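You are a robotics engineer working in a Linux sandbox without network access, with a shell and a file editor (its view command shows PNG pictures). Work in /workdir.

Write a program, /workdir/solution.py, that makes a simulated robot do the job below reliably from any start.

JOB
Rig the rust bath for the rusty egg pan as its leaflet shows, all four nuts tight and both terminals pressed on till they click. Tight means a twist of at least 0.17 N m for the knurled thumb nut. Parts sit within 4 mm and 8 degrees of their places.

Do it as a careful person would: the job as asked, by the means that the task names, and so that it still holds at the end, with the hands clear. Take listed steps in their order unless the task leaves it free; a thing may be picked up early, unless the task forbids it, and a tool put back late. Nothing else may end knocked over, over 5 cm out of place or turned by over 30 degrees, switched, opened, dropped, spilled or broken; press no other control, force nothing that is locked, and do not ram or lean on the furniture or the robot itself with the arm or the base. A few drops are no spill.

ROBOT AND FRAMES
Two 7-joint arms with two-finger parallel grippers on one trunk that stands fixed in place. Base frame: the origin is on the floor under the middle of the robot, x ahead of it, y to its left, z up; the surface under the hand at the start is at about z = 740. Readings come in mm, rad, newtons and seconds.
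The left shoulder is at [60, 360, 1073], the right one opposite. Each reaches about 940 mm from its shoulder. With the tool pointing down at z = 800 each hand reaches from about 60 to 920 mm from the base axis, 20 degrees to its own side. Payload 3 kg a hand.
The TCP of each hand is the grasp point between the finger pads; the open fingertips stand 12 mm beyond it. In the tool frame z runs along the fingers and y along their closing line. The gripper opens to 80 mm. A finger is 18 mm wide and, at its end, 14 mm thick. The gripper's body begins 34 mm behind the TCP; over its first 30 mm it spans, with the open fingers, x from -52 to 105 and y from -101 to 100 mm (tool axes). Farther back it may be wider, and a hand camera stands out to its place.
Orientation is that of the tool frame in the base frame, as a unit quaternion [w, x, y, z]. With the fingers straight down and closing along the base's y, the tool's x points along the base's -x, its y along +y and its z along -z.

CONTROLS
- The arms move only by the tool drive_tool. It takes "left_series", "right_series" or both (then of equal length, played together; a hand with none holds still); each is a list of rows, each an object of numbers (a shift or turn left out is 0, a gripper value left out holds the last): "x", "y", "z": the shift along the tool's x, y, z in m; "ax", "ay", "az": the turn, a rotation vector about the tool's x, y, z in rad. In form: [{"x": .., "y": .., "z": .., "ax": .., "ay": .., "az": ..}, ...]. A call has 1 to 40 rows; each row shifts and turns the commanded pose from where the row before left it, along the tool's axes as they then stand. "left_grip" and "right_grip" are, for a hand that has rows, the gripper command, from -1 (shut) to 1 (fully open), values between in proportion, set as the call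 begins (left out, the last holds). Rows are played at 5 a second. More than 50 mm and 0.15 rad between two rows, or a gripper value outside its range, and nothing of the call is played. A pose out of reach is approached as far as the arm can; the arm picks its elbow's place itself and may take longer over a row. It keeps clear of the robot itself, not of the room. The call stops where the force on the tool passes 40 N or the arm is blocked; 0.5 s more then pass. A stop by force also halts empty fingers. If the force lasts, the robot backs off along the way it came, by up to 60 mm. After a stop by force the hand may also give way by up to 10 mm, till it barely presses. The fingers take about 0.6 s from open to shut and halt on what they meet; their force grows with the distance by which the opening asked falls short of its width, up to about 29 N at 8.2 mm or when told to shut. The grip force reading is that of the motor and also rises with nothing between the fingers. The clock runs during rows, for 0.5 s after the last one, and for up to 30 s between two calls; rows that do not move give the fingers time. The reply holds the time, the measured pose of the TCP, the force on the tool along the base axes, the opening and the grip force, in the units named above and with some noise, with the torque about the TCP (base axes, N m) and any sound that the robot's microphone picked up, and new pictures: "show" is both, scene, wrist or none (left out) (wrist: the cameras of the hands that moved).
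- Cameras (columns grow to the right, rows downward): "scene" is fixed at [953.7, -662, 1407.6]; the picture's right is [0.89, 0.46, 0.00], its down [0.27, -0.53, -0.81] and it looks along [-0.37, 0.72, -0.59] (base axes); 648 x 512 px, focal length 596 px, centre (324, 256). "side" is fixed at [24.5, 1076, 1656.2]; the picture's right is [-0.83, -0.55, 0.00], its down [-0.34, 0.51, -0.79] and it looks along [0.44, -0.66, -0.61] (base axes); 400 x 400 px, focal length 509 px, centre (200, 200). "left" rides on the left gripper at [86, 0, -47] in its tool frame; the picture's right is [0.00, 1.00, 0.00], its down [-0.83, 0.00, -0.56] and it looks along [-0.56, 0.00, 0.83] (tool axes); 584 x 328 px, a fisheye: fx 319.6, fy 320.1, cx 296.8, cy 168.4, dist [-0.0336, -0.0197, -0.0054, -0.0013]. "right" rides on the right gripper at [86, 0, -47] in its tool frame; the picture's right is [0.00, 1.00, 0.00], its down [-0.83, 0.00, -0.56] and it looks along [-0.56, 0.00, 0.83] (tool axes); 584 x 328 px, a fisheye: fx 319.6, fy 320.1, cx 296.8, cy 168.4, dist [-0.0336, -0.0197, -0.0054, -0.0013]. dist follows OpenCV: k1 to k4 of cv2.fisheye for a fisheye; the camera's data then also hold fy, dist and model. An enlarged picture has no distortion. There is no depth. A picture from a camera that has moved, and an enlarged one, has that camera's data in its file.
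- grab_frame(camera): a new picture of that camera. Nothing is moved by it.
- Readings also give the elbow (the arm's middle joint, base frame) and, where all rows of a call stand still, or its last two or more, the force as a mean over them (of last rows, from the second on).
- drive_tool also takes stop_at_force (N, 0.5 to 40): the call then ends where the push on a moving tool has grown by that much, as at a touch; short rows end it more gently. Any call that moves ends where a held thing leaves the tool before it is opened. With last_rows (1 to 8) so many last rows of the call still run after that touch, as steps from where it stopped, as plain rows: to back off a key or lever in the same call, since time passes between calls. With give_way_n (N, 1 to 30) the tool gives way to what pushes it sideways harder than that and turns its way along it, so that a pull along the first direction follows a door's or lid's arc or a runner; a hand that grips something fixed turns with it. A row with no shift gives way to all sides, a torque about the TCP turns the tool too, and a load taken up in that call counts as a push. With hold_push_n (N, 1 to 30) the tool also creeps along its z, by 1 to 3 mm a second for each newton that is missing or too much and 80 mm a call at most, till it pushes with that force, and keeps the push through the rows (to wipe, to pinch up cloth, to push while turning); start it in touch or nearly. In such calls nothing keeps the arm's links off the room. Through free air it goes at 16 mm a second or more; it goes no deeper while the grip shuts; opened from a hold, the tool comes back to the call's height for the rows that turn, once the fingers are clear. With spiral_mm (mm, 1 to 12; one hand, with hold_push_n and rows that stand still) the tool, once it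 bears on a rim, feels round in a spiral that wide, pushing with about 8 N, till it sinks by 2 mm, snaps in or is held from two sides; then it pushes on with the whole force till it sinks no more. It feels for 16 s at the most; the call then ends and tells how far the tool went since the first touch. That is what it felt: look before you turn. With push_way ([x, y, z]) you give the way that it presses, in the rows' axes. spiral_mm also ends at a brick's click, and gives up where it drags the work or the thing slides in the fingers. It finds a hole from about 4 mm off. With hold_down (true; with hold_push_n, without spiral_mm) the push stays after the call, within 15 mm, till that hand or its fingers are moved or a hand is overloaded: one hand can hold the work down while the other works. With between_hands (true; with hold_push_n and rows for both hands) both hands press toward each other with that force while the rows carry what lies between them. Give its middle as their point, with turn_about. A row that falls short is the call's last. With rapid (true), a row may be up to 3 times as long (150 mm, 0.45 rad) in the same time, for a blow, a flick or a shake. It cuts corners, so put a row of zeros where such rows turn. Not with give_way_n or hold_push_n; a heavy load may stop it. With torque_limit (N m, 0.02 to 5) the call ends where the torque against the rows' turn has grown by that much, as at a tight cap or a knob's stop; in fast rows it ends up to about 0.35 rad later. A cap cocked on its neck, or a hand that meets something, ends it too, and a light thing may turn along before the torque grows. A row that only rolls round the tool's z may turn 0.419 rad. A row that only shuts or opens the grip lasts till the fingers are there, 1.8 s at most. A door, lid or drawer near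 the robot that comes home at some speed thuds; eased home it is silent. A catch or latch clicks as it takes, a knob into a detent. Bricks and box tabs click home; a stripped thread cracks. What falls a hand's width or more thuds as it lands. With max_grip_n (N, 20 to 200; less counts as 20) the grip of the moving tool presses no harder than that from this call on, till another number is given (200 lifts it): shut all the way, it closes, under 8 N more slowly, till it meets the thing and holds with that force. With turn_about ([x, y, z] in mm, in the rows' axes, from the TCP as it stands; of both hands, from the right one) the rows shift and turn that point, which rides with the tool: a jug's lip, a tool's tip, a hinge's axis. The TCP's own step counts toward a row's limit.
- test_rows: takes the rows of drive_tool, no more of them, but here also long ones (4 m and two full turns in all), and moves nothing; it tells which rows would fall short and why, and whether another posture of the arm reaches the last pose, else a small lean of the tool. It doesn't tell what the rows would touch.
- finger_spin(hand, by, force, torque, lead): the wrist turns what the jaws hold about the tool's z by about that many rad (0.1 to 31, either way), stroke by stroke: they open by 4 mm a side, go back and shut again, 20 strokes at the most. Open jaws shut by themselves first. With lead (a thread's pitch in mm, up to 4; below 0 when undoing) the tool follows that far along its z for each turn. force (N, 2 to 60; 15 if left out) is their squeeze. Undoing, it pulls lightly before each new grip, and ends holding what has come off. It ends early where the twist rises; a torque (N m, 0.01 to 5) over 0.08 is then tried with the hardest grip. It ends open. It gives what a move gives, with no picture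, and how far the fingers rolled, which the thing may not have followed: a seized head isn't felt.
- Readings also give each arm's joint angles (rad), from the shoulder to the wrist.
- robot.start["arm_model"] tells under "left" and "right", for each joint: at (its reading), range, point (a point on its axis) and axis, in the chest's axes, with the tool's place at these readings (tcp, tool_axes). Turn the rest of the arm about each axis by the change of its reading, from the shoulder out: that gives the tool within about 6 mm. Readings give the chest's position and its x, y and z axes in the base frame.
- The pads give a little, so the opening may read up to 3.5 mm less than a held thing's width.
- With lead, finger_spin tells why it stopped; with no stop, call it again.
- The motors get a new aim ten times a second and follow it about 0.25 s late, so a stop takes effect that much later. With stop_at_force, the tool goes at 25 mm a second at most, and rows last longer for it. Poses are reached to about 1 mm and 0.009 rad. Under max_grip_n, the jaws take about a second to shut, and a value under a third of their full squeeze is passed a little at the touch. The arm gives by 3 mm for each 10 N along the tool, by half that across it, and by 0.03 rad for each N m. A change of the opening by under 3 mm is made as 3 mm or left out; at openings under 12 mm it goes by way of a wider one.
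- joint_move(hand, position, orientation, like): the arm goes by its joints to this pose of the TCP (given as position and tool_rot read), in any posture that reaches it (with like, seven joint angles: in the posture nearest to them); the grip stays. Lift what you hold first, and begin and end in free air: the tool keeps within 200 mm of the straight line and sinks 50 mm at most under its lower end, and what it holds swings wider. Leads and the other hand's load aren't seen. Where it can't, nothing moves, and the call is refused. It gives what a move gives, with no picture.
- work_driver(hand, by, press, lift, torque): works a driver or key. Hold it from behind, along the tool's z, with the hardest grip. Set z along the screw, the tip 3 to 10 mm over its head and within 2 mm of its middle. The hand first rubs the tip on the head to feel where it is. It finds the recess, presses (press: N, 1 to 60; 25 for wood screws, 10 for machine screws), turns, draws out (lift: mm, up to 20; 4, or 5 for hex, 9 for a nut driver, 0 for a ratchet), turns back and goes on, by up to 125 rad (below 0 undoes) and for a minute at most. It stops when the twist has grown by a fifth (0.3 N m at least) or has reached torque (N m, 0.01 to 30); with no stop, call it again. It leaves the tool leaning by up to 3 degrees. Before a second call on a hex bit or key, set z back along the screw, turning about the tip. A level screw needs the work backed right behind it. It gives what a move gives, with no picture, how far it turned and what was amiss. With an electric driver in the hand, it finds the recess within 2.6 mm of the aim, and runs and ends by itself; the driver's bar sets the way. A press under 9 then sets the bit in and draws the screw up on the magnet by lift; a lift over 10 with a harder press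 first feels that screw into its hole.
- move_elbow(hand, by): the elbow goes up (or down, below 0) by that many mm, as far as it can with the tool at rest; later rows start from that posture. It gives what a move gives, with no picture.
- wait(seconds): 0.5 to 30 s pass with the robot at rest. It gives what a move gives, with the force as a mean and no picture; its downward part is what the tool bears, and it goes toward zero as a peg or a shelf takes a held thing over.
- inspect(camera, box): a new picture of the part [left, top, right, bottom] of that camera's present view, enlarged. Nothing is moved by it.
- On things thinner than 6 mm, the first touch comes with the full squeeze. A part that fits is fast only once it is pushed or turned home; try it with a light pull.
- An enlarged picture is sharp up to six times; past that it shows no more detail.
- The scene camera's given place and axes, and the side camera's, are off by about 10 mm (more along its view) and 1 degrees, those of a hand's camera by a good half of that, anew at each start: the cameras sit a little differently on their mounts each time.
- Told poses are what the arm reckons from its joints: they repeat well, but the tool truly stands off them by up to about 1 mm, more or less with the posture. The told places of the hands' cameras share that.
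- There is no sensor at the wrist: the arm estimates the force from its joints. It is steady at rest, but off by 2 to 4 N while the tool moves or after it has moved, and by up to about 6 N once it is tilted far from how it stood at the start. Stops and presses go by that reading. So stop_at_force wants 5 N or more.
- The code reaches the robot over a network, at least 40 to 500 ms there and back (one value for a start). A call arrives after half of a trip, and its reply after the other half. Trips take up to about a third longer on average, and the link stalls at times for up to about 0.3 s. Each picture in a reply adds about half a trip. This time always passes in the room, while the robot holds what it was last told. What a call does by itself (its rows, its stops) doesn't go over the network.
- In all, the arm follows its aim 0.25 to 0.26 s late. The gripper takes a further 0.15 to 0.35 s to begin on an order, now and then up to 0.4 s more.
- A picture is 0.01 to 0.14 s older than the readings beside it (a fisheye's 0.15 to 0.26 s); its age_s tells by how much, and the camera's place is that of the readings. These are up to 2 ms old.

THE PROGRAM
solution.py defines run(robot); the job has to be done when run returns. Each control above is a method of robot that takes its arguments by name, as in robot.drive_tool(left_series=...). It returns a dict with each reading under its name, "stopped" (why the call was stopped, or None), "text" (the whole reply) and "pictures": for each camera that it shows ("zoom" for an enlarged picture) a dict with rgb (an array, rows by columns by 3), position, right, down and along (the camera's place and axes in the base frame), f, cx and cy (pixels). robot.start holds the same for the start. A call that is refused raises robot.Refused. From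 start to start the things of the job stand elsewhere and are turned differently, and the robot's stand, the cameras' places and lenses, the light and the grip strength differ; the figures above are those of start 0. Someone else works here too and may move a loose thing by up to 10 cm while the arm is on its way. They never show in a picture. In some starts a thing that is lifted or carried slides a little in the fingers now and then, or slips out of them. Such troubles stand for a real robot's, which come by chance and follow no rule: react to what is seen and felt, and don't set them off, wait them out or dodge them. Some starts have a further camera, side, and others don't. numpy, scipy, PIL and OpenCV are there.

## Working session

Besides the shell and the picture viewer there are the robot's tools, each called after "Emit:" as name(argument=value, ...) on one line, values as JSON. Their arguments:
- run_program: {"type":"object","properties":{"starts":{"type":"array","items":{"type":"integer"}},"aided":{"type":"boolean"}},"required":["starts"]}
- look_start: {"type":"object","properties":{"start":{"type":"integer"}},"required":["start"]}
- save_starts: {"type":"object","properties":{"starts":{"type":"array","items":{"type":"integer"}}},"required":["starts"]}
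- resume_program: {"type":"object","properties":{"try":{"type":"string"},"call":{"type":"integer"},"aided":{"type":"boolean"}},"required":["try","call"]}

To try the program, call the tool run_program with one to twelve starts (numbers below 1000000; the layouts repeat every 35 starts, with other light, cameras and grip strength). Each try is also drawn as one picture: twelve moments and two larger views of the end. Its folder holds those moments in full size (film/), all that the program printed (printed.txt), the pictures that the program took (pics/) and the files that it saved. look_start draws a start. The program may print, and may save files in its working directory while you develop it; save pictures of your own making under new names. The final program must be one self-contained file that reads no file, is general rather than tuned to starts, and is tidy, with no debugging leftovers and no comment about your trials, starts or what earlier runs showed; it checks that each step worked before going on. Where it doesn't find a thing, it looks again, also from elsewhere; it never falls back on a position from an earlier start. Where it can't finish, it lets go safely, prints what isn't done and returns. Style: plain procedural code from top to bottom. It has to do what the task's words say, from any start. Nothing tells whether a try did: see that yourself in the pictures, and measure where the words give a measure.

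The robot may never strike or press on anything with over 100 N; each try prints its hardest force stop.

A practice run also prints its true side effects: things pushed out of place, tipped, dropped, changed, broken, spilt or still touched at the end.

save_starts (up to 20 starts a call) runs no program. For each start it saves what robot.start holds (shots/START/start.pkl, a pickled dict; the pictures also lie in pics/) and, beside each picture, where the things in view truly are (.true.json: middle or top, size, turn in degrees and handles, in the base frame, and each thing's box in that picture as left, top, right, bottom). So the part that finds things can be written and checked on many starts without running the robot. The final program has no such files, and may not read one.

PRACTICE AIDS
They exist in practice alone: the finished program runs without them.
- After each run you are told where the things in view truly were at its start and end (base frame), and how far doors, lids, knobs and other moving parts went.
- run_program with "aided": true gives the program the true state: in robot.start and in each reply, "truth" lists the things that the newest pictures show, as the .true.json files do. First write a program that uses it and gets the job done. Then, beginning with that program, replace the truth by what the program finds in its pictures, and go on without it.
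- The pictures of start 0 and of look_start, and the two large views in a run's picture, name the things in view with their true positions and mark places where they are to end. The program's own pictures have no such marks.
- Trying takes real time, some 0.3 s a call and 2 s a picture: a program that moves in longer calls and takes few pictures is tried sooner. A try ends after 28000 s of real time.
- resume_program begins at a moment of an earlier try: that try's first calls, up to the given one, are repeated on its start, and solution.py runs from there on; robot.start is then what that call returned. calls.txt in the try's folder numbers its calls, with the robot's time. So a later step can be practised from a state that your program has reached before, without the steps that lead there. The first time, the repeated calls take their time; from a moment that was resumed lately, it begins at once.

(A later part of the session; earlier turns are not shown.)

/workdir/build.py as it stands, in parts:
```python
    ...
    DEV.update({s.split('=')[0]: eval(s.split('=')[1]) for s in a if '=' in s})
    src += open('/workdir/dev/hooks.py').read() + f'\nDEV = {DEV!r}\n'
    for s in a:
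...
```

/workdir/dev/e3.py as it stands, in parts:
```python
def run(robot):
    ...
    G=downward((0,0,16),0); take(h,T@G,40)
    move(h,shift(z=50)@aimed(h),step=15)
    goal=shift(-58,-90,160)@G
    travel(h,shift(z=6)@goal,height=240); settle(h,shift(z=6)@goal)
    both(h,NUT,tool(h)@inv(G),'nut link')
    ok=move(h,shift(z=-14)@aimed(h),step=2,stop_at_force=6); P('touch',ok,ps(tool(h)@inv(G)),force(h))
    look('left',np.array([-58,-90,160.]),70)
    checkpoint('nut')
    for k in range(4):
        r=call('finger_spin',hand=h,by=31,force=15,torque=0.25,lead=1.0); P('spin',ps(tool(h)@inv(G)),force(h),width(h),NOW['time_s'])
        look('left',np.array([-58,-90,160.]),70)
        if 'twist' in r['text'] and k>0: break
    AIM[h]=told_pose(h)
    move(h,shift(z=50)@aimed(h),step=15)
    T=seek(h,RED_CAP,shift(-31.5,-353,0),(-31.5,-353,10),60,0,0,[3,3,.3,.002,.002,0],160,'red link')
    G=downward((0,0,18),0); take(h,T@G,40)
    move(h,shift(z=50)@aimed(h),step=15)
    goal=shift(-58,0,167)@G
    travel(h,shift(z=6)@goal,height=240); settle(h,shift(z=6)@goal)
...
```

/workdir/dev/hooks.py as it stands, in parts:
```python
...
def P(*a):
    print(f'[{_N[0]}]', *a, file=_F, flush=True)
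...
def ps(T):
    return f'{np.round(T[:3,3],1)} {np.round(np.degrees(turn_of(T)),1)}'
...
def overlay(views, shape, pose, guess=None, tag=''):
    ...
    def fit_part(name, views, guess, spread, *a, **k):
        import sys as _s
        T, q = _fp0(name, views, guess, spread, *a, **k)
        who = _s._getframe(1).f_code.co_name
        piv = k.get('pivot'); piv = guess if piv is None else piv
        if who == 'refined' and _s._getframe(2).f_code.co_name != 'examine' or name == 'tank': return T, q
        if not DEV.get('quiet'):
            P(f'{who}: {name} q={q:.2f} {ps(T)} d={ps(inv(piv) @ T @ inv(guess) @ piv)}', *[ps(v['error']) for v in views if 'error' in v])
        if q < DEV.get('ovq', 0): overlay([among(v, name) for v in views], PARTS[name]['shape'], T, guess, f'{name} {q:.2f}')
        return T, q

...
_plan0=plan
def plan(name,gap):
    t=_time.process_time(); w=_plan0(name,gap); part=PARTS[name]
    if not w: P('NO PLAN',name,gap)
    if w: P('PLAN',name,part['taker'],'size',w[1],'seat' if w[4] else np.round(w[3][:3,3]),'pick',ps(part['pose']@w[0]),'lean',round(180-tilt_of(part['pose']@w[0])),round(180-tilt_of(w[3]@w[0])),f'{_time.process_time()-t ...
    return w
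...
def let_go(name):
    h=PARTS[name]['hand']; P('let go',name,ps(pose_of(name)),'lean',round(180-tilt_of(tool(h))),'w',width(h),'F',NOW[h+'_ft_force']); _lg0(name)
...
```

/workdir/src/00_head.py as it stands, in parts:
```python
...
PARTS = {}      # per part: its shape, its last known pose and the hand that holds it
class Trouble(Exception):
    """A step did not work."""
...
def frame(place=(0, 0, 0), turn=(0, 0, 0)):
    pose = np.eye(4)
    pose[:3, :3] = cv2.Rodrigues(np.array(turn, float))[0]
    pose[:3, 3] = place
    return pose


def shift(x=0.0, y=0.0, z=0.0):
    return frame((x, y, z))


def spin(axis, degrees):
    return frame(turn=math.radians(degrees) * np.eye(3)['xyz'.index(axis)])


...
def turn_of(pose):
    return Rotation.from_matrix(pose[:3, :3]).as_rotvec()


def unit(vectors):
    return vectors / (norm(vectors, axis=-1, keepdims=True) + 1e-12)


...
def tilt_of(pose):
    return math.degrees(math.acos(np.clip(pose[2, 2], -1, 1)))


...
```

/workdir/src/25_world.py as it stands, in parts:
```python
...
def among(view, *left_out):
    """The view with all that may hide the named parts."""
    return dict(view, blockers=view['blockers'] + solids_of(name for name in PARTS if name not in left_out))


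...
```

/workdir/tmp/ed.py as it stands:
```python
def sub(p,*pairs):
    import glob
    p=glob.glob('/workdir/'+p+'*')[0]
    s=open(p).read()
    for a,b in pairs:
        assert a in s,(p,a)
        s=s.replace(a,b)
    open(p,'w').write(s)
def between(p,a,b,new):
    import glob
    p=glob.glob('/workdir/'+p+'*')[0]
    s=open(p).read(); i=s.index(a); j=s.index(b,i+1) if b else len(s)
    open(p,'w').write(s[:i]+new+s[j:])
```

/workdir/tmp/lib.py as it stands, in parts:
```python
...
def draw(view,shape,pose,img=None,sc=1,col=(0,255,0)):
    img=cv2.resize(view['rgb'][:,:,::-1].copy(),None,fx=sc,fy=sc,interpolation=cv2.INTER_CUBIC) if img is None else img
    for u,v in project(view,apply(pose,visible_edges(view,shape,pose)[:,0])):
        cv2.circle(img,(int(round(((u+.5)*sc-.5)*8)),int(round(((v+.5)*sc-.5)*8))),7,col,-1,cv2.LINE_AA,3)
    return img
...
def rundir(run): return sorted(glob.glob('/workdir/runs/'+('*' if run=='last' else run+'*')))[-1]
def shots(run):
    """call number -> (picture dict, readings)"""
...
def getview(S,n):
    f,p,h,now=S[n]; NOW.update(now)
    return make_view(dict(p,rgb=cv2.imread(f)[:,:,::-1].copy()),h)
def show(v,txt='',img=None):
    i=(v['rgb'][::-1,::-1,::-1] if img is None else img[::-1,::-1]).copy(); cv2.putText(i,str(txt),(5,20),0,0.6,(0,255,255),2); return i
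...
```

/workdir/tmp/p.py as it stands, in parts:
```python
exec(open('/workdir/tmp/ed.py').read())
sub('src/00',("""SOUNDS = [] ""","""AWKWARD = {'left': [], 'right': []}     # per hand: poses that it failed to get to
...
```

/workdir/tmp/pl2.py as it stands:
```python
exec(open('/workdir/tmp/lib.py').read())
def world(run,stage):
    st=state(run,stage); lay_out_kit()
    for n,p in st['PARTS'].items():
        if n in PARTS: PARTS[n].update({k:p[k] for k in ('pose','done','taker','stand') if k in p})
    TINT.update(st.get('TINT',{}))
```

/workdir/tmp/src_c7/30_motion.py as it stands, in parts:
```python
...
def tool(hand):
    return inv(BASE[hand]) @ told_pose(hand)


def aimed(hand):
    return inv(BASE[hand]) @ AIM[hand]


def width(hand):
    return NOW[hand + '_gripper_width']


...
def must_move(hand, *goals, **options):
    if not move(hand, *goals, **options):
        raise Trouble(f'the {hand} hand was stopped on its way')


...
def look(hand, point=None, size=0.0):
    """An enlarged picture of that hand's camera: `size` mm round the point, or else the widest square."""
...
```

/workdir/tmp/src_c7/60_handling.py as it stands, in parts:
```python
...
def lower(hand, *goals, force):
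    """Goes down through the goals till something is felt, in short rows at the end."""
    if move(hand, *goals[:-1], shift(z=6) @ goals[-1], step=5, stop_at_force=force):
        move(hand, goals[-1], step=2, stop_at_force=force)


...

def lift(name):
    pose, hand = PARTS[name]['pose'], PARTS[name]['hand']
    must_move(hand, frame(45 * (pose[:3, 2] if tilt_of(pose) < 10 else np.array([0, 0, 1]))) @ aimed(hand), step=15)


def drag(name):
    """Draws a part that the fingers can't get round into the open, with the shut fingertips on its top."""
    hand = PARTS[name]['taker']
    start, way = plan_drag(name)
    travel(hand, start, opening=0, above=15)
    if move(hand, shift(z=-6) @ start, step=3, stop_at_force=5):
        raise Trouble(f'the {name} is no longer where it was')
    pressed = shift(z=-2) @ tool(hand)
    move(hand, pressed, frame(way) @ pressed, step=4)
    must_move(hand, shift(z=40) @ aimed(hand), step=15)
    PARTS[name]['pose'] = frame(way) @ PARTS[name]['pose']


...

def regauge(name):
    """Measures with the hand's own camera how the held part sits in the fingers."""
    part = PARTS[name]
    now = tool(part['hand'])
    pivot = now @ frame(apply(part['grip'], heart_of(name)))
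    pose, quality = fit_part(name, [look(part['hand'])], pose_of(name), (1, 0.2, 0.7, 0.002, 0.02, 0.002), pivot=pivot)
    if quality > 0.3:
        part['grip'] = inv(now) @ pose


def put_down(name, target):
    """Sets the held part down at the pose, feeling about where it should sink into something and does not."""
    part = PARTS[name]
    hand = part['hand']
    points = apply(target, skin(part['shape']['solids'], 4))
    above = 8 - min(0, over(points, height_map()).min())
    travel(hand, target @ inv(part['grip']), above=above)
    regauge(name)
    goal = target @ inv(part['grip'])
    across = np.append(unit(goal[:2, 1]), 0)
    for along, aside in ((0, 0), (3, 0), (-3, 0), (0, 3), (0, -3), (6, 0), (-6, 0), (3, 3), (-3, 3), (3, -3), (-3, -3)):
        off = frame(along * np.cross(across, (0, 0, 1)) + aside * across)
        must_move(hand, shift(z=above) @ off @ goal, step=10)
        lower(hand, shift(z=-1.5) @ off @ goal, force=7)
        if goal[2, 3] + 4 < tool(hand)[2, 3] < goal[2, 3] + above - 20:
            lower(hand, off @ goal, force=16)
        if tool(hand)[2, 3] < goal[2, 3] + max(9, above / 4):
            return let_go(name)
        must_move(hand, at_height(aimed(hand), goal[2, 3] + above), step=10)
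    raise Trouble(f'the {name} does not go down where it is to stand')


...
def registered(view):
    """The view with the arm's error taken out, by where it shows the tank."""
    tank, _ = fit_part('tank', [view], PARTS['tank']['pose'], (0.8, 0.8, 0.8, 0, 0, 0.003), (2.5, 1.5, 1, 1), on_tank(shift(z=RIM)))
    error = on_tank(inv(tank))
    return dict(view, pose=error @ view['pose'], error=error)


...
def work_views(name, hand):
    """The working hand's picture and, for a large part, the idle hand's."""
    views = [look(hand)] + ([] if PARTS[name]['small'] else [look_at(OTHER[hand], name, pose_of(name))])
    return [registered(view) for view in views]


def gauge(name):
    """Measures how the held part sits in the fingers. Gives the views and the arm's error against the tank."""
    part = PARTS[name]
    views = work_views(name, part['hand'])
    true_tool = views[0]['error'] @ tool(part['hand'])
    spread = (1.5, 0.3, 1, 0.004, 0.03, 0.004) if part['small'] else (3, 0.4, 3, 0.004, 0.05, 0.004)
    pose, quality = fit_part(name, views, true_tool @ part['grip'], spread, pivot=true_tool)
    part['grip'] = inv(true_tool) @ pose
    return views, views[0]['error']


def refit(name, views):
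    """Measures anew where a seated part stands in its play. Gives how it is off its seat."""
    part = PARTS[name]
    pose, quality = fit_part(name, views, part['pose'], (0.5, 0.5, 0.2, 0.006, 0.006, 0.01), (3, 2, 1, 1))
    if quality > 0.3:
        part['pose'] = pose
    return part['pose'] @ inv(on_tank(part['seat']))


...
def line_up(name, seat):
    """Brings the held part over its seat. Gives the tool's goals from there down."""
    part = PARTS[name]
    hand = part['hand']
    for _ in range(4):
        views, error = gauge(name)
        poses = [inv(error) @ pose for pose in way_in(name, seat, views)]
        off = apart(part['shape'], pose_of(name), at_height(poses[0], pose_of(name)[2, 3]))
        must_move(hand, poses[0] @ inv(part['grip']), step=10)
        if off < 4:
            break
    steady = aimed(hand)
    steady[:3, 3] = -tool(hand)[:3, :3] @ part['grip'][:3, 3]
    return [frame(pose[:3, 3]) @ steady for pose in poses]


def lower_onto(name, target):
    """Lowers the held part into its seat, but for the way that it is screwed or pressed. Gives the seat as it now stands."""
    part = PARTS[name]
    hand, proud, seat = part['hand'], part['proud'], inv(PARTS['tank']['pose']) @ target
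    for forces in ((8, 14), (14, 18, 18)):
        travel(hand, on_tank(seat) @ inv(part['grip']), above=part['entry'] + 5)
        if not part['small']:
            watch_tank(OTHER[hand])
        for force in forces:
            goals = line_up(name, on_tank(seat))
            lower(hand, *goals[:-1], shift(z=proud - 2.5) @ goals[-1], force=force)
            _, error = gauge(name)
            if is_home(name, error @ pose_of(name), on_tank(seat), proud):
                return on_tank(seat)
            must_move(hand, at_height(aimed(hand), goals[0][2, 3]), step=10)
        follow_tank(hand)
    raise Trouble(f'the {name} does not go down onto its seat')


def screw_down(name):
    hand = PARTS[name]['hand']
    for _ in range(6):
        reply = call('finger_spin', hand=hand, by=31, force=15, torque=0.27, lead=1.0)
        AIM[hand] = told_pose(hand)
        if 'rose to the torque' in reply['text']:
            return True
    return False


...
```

```bash
cd /workdir
cat > tmp/e.py <<'E'
exec(open('/workdir/tmp/ed.py').read())
between('src/60','def lift(name):','def drag(name):','''def fit_held(name, views, now, wary):
    """Measures how the part sits in the tool at `now`; if wary, also where it has slid or swung between the pads."""
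    part = PARTS[name]
    spread = (1.5, 0.3, 1, 0.004, 0.03, 0.004) if part['small'] else (3, 0.4, 3, 0.004, 0.05, 0.004)
    pose, quality = fit_part(name, views, now @ part['grip'], spread, pivot=now)
    down = unit(-now[2, :3] * [1, 0, 1])
    slips = [frame(length * down) for length in (4, 8, 13, 19, 26)]
    slips += [shift(4 * x, 0, 4 * z) for x, z in ((1, 0), (-1, 0), (0, 1), (0, -1))] + [spin('y', angle) for angle in (-12, -6, 6, 12)]
    if wary and quality < 0.75:
        best = max((fit_part(name, views, now @ slip @ part['grip'], spread, pivot=now) for slip in slips), key=lambda fit: fit[1])
        if best[1] > max(quality + 0.1, 0.45):
            pose, quality = best
    if quality > 0.25:
        part['grip'] = inv(now) @ pose


def regauge(name):
    """Measures the grip with the hand's own camera."""
    hand = PARTS[name]['hand']
    fit_held(name, [look(hand)], tool(hand), True)


def lift(name):
    """Lifts the part. Where it slides far in the fingers, it is set back."""
    part = PARTS[name]
    hand, pose, taken = part['hand'], part['pose'], part['grip']
    start = aimed(hand)
    must_move(hand, frame(45 * (pose[:3, 2] if tilt_of(pose) < 10 else np.array([0, 0, 1]))) @ start, step=15)
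    regauge(name)
    if abs(width(hand) - part['size']) > 2.5 or norm((part['grip'] - taken)[:3, 3]) > 12:
        lower(hand, shift(z=-3) @ start, force=7)
        let_go(name)
        raise Trouble(f'the {name} slid in the fingers')


''')
between('src/60','def regauge(name):\n    """Measures with','def put_down','')
between('src/60','def gauge(name):','def refit','''def gauge(name, wary):
    """Measures the grip over the tank. Gives the views and the arm's error against the tank."""
    hand = PARTS[name]['hand']
    views = work_views(name, hand)
    fit_held(name, views, views[0]['error'] @ tool(hand), wary)
    return views, views[0]['error']


''')
sub('src/60',("""    for _ in range(4):
        views, error = gauge(name)
""","""    for k in range(4):
        views, error = gauge(name, k == 0)
"""),("_, error = gauge(name)","_, error = gauge(name, False)"),("above=part['entry'] + 5)","above=part['entry'] + 16)"),
("""        if 'rose to the torque' in reply['text']:
            return True
    return False""","""        if 'rose to the torque' in reply['text'] or 'shut on nothing' in reply['text']:
            break
    return 'rose to the torque' in reply['text']"""))
sub('dev/hooks.py',("        if who == 'refined' and","        if who == '<genexpr>': return T, q\n        if who == 'fit_held': who = _s._getframe(3).f_code.co_name\n        if who == 'refined' and"),
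("def plan(name,gap):","""def fit_held(name,views,now,wary,_f=fit_held):
    g=PARTS[name]['grip']; _f(name,views,now,wary); d=PARTS[name]['grip']@inv(g)
    if norm(d[:3,3])>2.5 or norm(turn_of(d))>.05: P('SLID',name,ps(d)); overlay([among(v, name) for v in views], PARTS[name]['shape'], now@PARTS[name]['grip'], now@g, f'{name} slid')
def plan(name,gap):"""))
E
python3 tmp/e.py; cat > tmp/t1.py <<'E'
exec(open('/workdir/tmp/pl2.py').read())
import re
ims=[]
for r in sys.argv[1:]:
    S=shots(r); lines=open(rundir(r)+'/log.txt').read().split('\n'); stage=None; last=None; c=0
    for l in lines:
        m=re.search(r'checkpoint (\w+)',l)
        if m: stage=m[1]; world(r,stage)
        if 'advance' in l: last=None
        m=re.match(r'\[(\d+)\] (gauge|regauge): (.*?) q=([\d.]+) \[(.*?)\] \[(.*?)\]',l)
        if not m or not stage or last: continue
        last=1; n=int(m[1]); name=m[3]; part=PARTS[name]; T=frame(np.array(m[5].split(),float),np.radians(np.array(m[6].split(),float)))
        if 'nut' in name: T=T@shift(z=1)
        ks=[n] if part['small'] or m[2]=='regauge' else [n-1,n]; h=S[ks[0]][2]
        vs=[getview(S,k) for k in ks]
        if m[2]=='gauge': vs=[registered(v) for v in vs]
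        now=vs[0].get('error',np.eye(4))@tool(h); part['pose']=None
        for sub in ([vs] if len(vs)==1 else [vs,vs[:1]]):
            part['grip']=g=inv(now)@T; fit_held(name,sub,now,False); g1=part['grip']; part['grip']=g; fit_held(name,sub,now,True); d=part['grip']@inv(g1); c+=1
            if norm(d[:3,3])>1 or norm(turn_of(d))>.02:
                q=[round(fit_part(name,sub,now@x,(.1,.1,.1,0,0,0),(1,))[1],2) for x in (g1,part['grip'])]
                print(r[-2:],n,name,len(sub),ps(d),q,flush=True); ims.append(show(vs[0],f'{r[-2:]} {n}',draw(among(vs[0],name),part['shape'],now@part['grip'],draw(among(vs[0],name),part['shape'],now@g1,col=(255,0,255))))[:330,127:457].copy())
    print(r,c)
pickle.dump(ims,open(f'/workdir/tmp/ims{sys.argv[1][-2:]}.pkl','wb'))
E
(python3 tmp/t1.py 025_start39 025_start35 025_start36 025_start44 025_start43 > tmp/o1.txt 2>&1 &  python3 tmp/t1.py 025_start41 025_start37 025_start42 025_start45 024_start43 > tmp/o2.txt 2>&1; wait); cat tmp/o1.txt tmp/o2.txt | head -90
```

```text
39 149 anode 2 1 [ 0.8 -0.1 27.2] [-0.  -0.1 -0. ] [0.59, 0.74]
025_start39 8
35 54 screen 1 1 [ 3.   0.  -0.5] [ 0.1 -0.8 -0. ] [0.51, 0.77]
025_start35 33
36 736 red cap 1 [ 3.8 -0.  -0.4] [0.  1.1 0. ] [0.62, 0.73]
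025_start36 36
025_start44 32
43 563 nut 3 1 [-0.7  0.1  4. ] [ 0.   0.5 -0. ] [0.35, 0.69]
025_start43 29
41 265 thermometer 1 [-4.2  0.1 -0.2] [-0.   0.1  0. ] [0.6, 0.78]
41 374 long link 1 [-1.  -0.1  5.1] [ 0.  -1.6  0.2] [0.38, 0.54]
41 558 nut 4 1 [2.1 0.1 4.2] [-0.  -0.5  0. ] [0.26, 0.68]
025_start41 30
025_start37 31
42 54 screen 1 1 [ 0.  -0.1  7.2] [ 0.  -0.3 -0. ] [0.76, 0.9]
42 625 black cap 1 [-4.5  0.1 -0.8] [-0.  0. -0.] [0.42, 0.59]
025_start42 37
45 270 thermometer 1 [-3.1  0.1  2.3] [-0.   0.9 -0. ] [0.42, 0.83]
45 336 short link 2 2 [-1.6  0.1  0.3] [-0.  -1.4 -0. ] [0.65, 0.72]
45 336 short link 2 1 [-1.8  0.1  0.4] [-0.  -1.5  0. ] [0.72, 0.91]
025_start45 34
43 155 anode 4 1 [-2.4 -0.   1.1] [-0.   0.9  0. ] [0.72, 0.83]
43 303 thermometer 1 [-1.9  0.   2.6] [-0.  -0.2  0. ] [0.44, 0.68]
43 324 thermometer 1 [0.5 0.1 0.3] [-0.  -5.7  0. ] [0.68, 0.77]
43 385 short link 2 2 [-2.9  0.1  2.1] [-0.  -0.5 -0.1] [0.6, 0.73]
43 405 long link 2 [ 1.1 -0.  -2. ] [0.  0.9 0. ] [0.37, 0.47]
43 425 terminal link 2 [ 1.3 -0.4 -2.7] [-0.   1.  -0.1] [0.45, 0.58]
43 425 terminal link 1 [ 0.3 -0.1 -1.6] [-0.  -0.5 -0.1] [0.69, 0.79]
43 497 nut 2 1 [-1.   0.   3.5] [0.  0.2 0. ] [0.23, 0.7]
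43 618 black cap 1 [ 0.6 -0.1  0.1] [ 0.  -5.9 -0. ] [0.67, 0.87]
024_start43 38
```

```bash
cd /workdir && wc -l src/* dev/* && cat src/00_head* src/10_shapes* src/15_kit*
```

```text
   89 src/00_head.py
  103 src/10_shapes.py
   57 src/15_kit.py
  159 src/20_vision.py
  107 src/25_world.py
  158 src/30_motion.py
  113 src/40_calibrate.py
  170 src/45_finding.py
  162 src/50_planning.py
  119 src/55_locating.py
  247 src/60_handling.py
  123 src/70_job.py
   29 dev/common.py
   55 dev/e1.py
   76 dev/e2.py
   42 dev/e3.py
   30 dev/e4.py
   17 dev/e5.py
   12 dev/e6.py
    8 dev/e7.py
    6 dev/e8.py
  116 dev/hooks.py
   12 dev/tail.py
 2010 total
"""Rigs the rust bath for the egg pan as its leaflet shows.

Lengths are in mm. Poses are 4 x 4 matrices in the tank's frame: the origin lies on the board under the
middle of the tank, x points away from the tank's label, y along the tank to the left, z up.
"""
import itertools
import math

import cv2
import numpy as np
from numpy.linalg import inv, norm
from scipy.spatial.transform import Rotation

OTHER = {'left': 'right', 'right': 'left'}
SIDE = {'left': 1, 'right': -1}

LINK = {}       # the robot itself
NOW = {}        # the newest readings
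AIM = {}        # per hand: the commanded pose in the base frame
BASE = {}       # per hand: the tank's frame in the base frame, as that arm reckons it
MOUNT = {}      # per hand: how its camera truly sits off its told place
TINT = {}       # per hand: the board's colour in its camera
AWKWARD = {'left': [], 'right': []}     # per hand: poses that it failed to get to
SOUNDS = []     # what the microphone has picked up
PARTS = {}      # per part: its shape, its last known pose and the hand that holds it


class Trouble(Exception):
    """A step did not work."""


# ---------------------------------------------------------------- poses

def frame(place=(0, 0, 0), turn=(0, 0, 0)):
    pose = np.eye(4)
    pose[:3, :3] = cv2.Rodrigues(np.array(turn, float))[0]
    pose[:3, 3] = place
    return pose


def shift(x=0.0, y=0.0, z=0.0):
    return frame((x, y, z))


def spin(axis, degrees):
    return frame(turn=math.radians(degrees) * np.eye(3)['xyz'.index(axis)])


def turned(pose, count, rest=np.eye(4)):
    return np.array([pose @ spin('z', 360 * k / count) @ rest for k in range(count)])


def apply(pose, points):
    return np.asarray(points, float) @ pose[:3, :3].T + pose[:3, 3]


def placed_at(poses, points):
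    return points @ poses[:, :3, :3].transpose(0, 2, 1) + poses[:, None, :3, 3]


def turn_of(pose):
    return Rotation.from_matrix(pose[:3, :3]).as_rotvec()


def unit(vectors):
    return vectors / (norm(vectors, axis=-1, keepdims=True) + 1e-12)


def swing(a, b):
    """The least turn that takes direction a to direction b, as a rotation vector."""
    axis = np.cross(a, b)
    return unit(axis + [1e-12, 0, 0]) * math.atan2(norm(axis), np.dot(a, b))


def tilt_of(pose):
    return math.degrees(math.acos(np.clip(pose[2, 2], -1, 1)))


def downward(place=(0, 0, 0), yaw=0.0, pitch=0.0):
    """A tool pose. At yaw 0 the camera is on the robot's side; pitch lowers the camera's side of the hand."""
    return frame(place) @ spin('z', yaw) @ spin('y', 180 - pitch)


def lean_and_yaw(hand, pose):
    """Splits a tool's orientation into its lean from the vertical and its yaw within that wrist's range."""
    lean = swing([0, 0, -1], pose[:3, 2])
    level = frame(turn=-lean) @ pose
    least = -180 - 65 * SIDE[hand]
    return lean, (math.degrees(math.atan2(-level[1, 0], -level[0, 0])) - least) % 360 + least
# ---------------------------------------------------------------- shapes
# A shape has solids (pose, half sizes, round or not) and points along its edges.
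# An edge point is a row of four vectors: its place, the edge's direction and the normals of the two faces.

def straight_edge(a, b, first, second):
    count = int(np.clip(norm(b - a) / 3, 6, 30))
    places = a + np.linspace(0.1, 0.9, count)[:, None] * (b - a) if count < 10 else np.linspace(a, b, count + 2)[1:-1]
    return np.array([[p, unit(b - a), first, second] for p in places])


def round_edge(radius, z, facing):
    angles = np.linspace(0, 2 * np.pi, int(np.clip(4 * radius, 20, 72)), endpoint=False)
    out = np.column_stack([np.cos(angles), np.sin(angles), 0 * angles])
    return np.array([[radius * n + [0, 0, z], [-n[1], n[0], 0], [0, 0, facing], n] for n in out])


def moved(shape, pose):
    edges = shape['edges'] @ pose[:3, :3].T
    edges[:, 0] += pose[:3, 3]
    return {'solids': [(pose @ at, half, is_round) for at, half, is_round in shape['solids']], 'edges': edges}


def joined(*shapes):
    return {'solids': [solid for shape in shapes for solid in shape['solids']],
            'edges': np.concatenate([shape['edges'] for shape in shapes])}


def block(x, y, z):
    """A box between the given pairs of limits."""
    low, high = np.sort([x, y, z], axis=1).T.astype(float)
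    half, axes, edges = (high - low) / 2, np.eye(3), []
    for k, i, j in itertools.product(range(3), (-1, 1), (-1, 1)):
        first, second = i * axes[k - 1], j * axes[k - 2]
        middle = (first + second) * half
        edges.append(straight_edge(middle - axes[k] * half, middle + axes[k] * half, first, second))
    return moved({'solids': [(np.eye(4), half, False)], 'edges': np.concatenate(edges)}, frame((low + high) / 2))


def rod(diameter, z, x=0.0, y=0.0):
    """An upright cylinder between the given pair of heights."""
    radius, half = diameter / 2, (z[1] - z[0]) / 2
    edges = np.concatenate([round_edge(radius, half, 1), round_edge(radius, -half, -1)])
    return moved({'solids': [(np.eye(4), np.array([radius, radius, half]), True)], 'edges': edges}, shift(x, y, z[0] + half))


def opening(size, z, x=0.0, y=0.0, facing=1):
    """The rim of a round or rectangular hole in a level face."""
    if np.isscalar(size):
        edges = round_edge(size / 2, 0, facing)
    else:
        corners = np.array([[1, 1, 0], [-1, 1, 0], [-1, -1, 0], [1, -1, 0]]) * [size[0] / 2, size[1] / 2, 0]
        edges = np.concatenate([straight_edge(corners[k - 1], corners[k], [0, 0, facing], [0, 0, facing]) for k in range(4)])
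    edges[:, 3] = edges[:, 2]
    return moved({'solids': [], 'edges': edges}, shift(x, y, z))


def mere_bulk(shape):
    return dict(shape, edges=shape['edges'][:0])


def mere_edges(shape, keep=None):
    return {'solids': [], 'edges': shape['edges'] if keep is None else shape['edges'][keep(*shape['edges'][:, 0].T)]}


def around(size, middle=0.0):
    return middle - size / 2, middle + size / 2


def hidden(points, eye, solids, swell=0.0):
    """Which of the points the solids hide from the eye."""
    result = np.zeros(len(points), bool)
    for at, half, is_round in solids:
        half = half + swell
        start = (points - at[:3, 3]) @ at[:3, :3]
        way = (eye - points) @ at[:3, :3] + 1e-9
        first, last = np.sort([(-half - start) / way, (half - start) / way], axis=0)
        enter, leave = np.maximum(first.max(1), 0), np.minimum(last.min(1), 1)
        if is_round:
            nearest = np.clip(-(start[:, :2] * way[:, :2]).sum(1) / (way[:, :2] ** 2).sum(1), enter, leave)
            leave = np.where(norm(start[:, :2] + nearest[:, None] * way[:, :2], axis=1) < half[0], leave, -1)
        result |= enter < leave
    return result


def inside(points, solids):
    return hidden(points, points, solids)


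def skin(solids, spacing):
    """Points all over the faces of the solids."""
    found = []
    for (at, half, is_round), k in itertools.product(solids, range(3)):
        lines = [np.linspace(-size, size, 2 if j == k else int(2 * size / spacing) + 2) for j, size in enumerate(half)]
        points = np.stack(np.meshgrid(*lines), -1).reshape(-1, 3)
        if is_round:
            points[:, :2] = unit(points[:, :2]) * np.abs(points[:, :2]).max(1, keepdims=True)
        found.append(apply(at, points))
    return np.concatenate(found)


def apart(shape, first, second):
    """How far the shape's points lie apart at the two poses, at the most."""
    return norm(apply(first, shape['edges'][:, 0]) - apply(second, shape['edges'][:, 0]), axis=1).max()
# ---------------------------------------------------------------- the kit and the hand

RIM = 120.0
CORNERS = [(58, 90), (-58, 90), (58, -90), (-58, -90)]
SIGNS = (1, -1)

TANK_BODY = block(around(158.2), around(232.1), (6, RIM))
TANK_RIM = mere_edges(TANK_BODY, lambda x, y, z: (z > RIM - 1) & (abs(x) > 23))
TANK = joined(
    TANK_RIM,
    mere_edges(opening((148.5, 222), RIM), lambda x, y, z: (abs(y) < 75)),
    *[opening((23.7, 23.7), RIM, x, y) for x, y in CORNERS],
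    *[opening((15, 15), RIM - 2.6, x, y) for x, y in CORNERS],
    *[mere_edges(opening((40, 15.4), RIM, 0, s * 116), lambda x, y, z: abs(y) > 123) for s in SIGNS],
    *[mere_bulk(block((s * 74.3, s * 79), around(232), (0, RIM))) for s in SIGNS],
    *[mere_bulk(block(around(158), (s * 111, s * 116), (0, RIM))) for s in SIGNS])
TANK_FOOT = block(around(166), around(242), (0, 6))
TANK_FITTINGS = joined(TANK_FOOT, *[block((s * 11, s * 14.5), around(104), (0, 60)) for s in SIGNS],
                       *[block(around(23.7, x), around(23.7, y), (90, RIM - 3.5)) for x, y in CORNERS])

TOLD_CAMERA = shift(85.7, 0, -47.1) @ spin('y', -34.21) @ spin('z', 90)
PAD = joined(*[{'solids': [], 'edges': straight_edge(np.array(a), np.array(b), first, second)} for a, b, first, second in (
    ((8.7, 9.4, -4.5), (8.7, 9.4, 9.5), (1, 0, 0), (0, 1, 0)),
    ((8.7, 8.5, 9.9), (8.7, 1, 9.9), (1, 0, 0), (0, 0, 1)),
    ((-8, 8.75, -5), (8, 8.75, -5), (0, 0, -1), (0, 1, 1)),
    ((-8.7, 2.5, -5.35), (-8.7, 8, -5.35), (0, 0, -1), (-1, 0, 0)))])
FINGER = joined(block(around(17.4), (0, 13.5), (-5, 12)), block(around(19), (3, 19), (-14, -5)), block(around(21), (3, 26), (-36, -14)))
PALM = joined(block(around(39), around(202), (-62, -34)), block(around(49), around(202), (-135, -62)),
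              block(around(62), around(80), (-110, -78)), block((-52, -25), around(38), (-82, -45)),
              moved(block(around(25), around(44), around(25)), shift(86.3, 0, -65.5) @ spin('y', -34)),
              moved(block(around(60), around(16), around(9)), shift(53, 0, -82) @ spin('y', -21)),
              block(around(70), (-90, 0), (-152, -105)), rod(90, (-165, -105)), rod(120, (-300, -165)))
WRIST = rod(104, around(250))


def both_fingers(shape, width):
    one = moved(shape, shift(y=width / 2))
    return joined(one, moved(one, np.diag([1.0, -1, 1, 1])))


PAN = joined(moved(joined(rod(99, around(19)), opening(93, -9.5, facing=-1)), shift(z=49.3) @ spin('y', 90)),
             mere_edges(moved(rod(16.6, around(8)), shift(z=163.2) @ spin('y', 90)), lambda x, y, z: z > 163),
             mere_edges(block(around(8), around(16.6), (98, 163)), lambda x, y, z: abs(z - 130.5) < 32),
             mere_bulk(block(around(8), around(16.6), (97, 168))))
SCREEN = block(around(3), around(220), (0, 124))
ANODE = joined(block(around(14), around(14), (0, 132)), rod(6, (132, 146.5)))
BRIDGE = joined(block(around(32), around(250), (0, 12)), opening((14, 24), 12), opening(18, 12, y=-59.5), opening(7, 12, y=-59.5),
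                *[opening(8.3, 12, y=s * 116) for s in SIGNS])
SHORT_LINK, LONG_LINK = (joined(block(around(16), around(2 * half + 18), (0, 3)), *[opening(9, 3, y=s * half) for s in SIGNS])
                         for half in (58, 90))
TERMINAL_LINK = joined(LONG_LINK, rod(14, (3, 5.5)), rod(8, (5.5, 17.5)))
THERMOMETER = joined(rod(24, (68, 81)), rod(3.6, (5, 68)), mere_bulk(rod(1.5, (0, 5))))
NUT = joined(rod(26, (4, 15)), rod(15, (0, 4)), opening(7.7, 15), opening(7.7, 0, facing=-1))
RED_CAP = joined(rod(19, (0, 20.4)), mere_bulk(rod(15, (20, 21.8))), opening(16, 21.8), opening(4, 21.8), opening(9.5, 0, facing=-1))
BLACK_CAP = joined(block(around(16.4), around(26.2), (0, 22.6)), opening(4, 23), opening((11.5, 20.7), 0, facing=-1),
                   mere_edges(block(around(16.4), around(26.2), (0, 14.3)), lambda x, y, z: z > 14.2))
POST = joined(rod(20, (-72, 0)), opening(7.5, 0))
```

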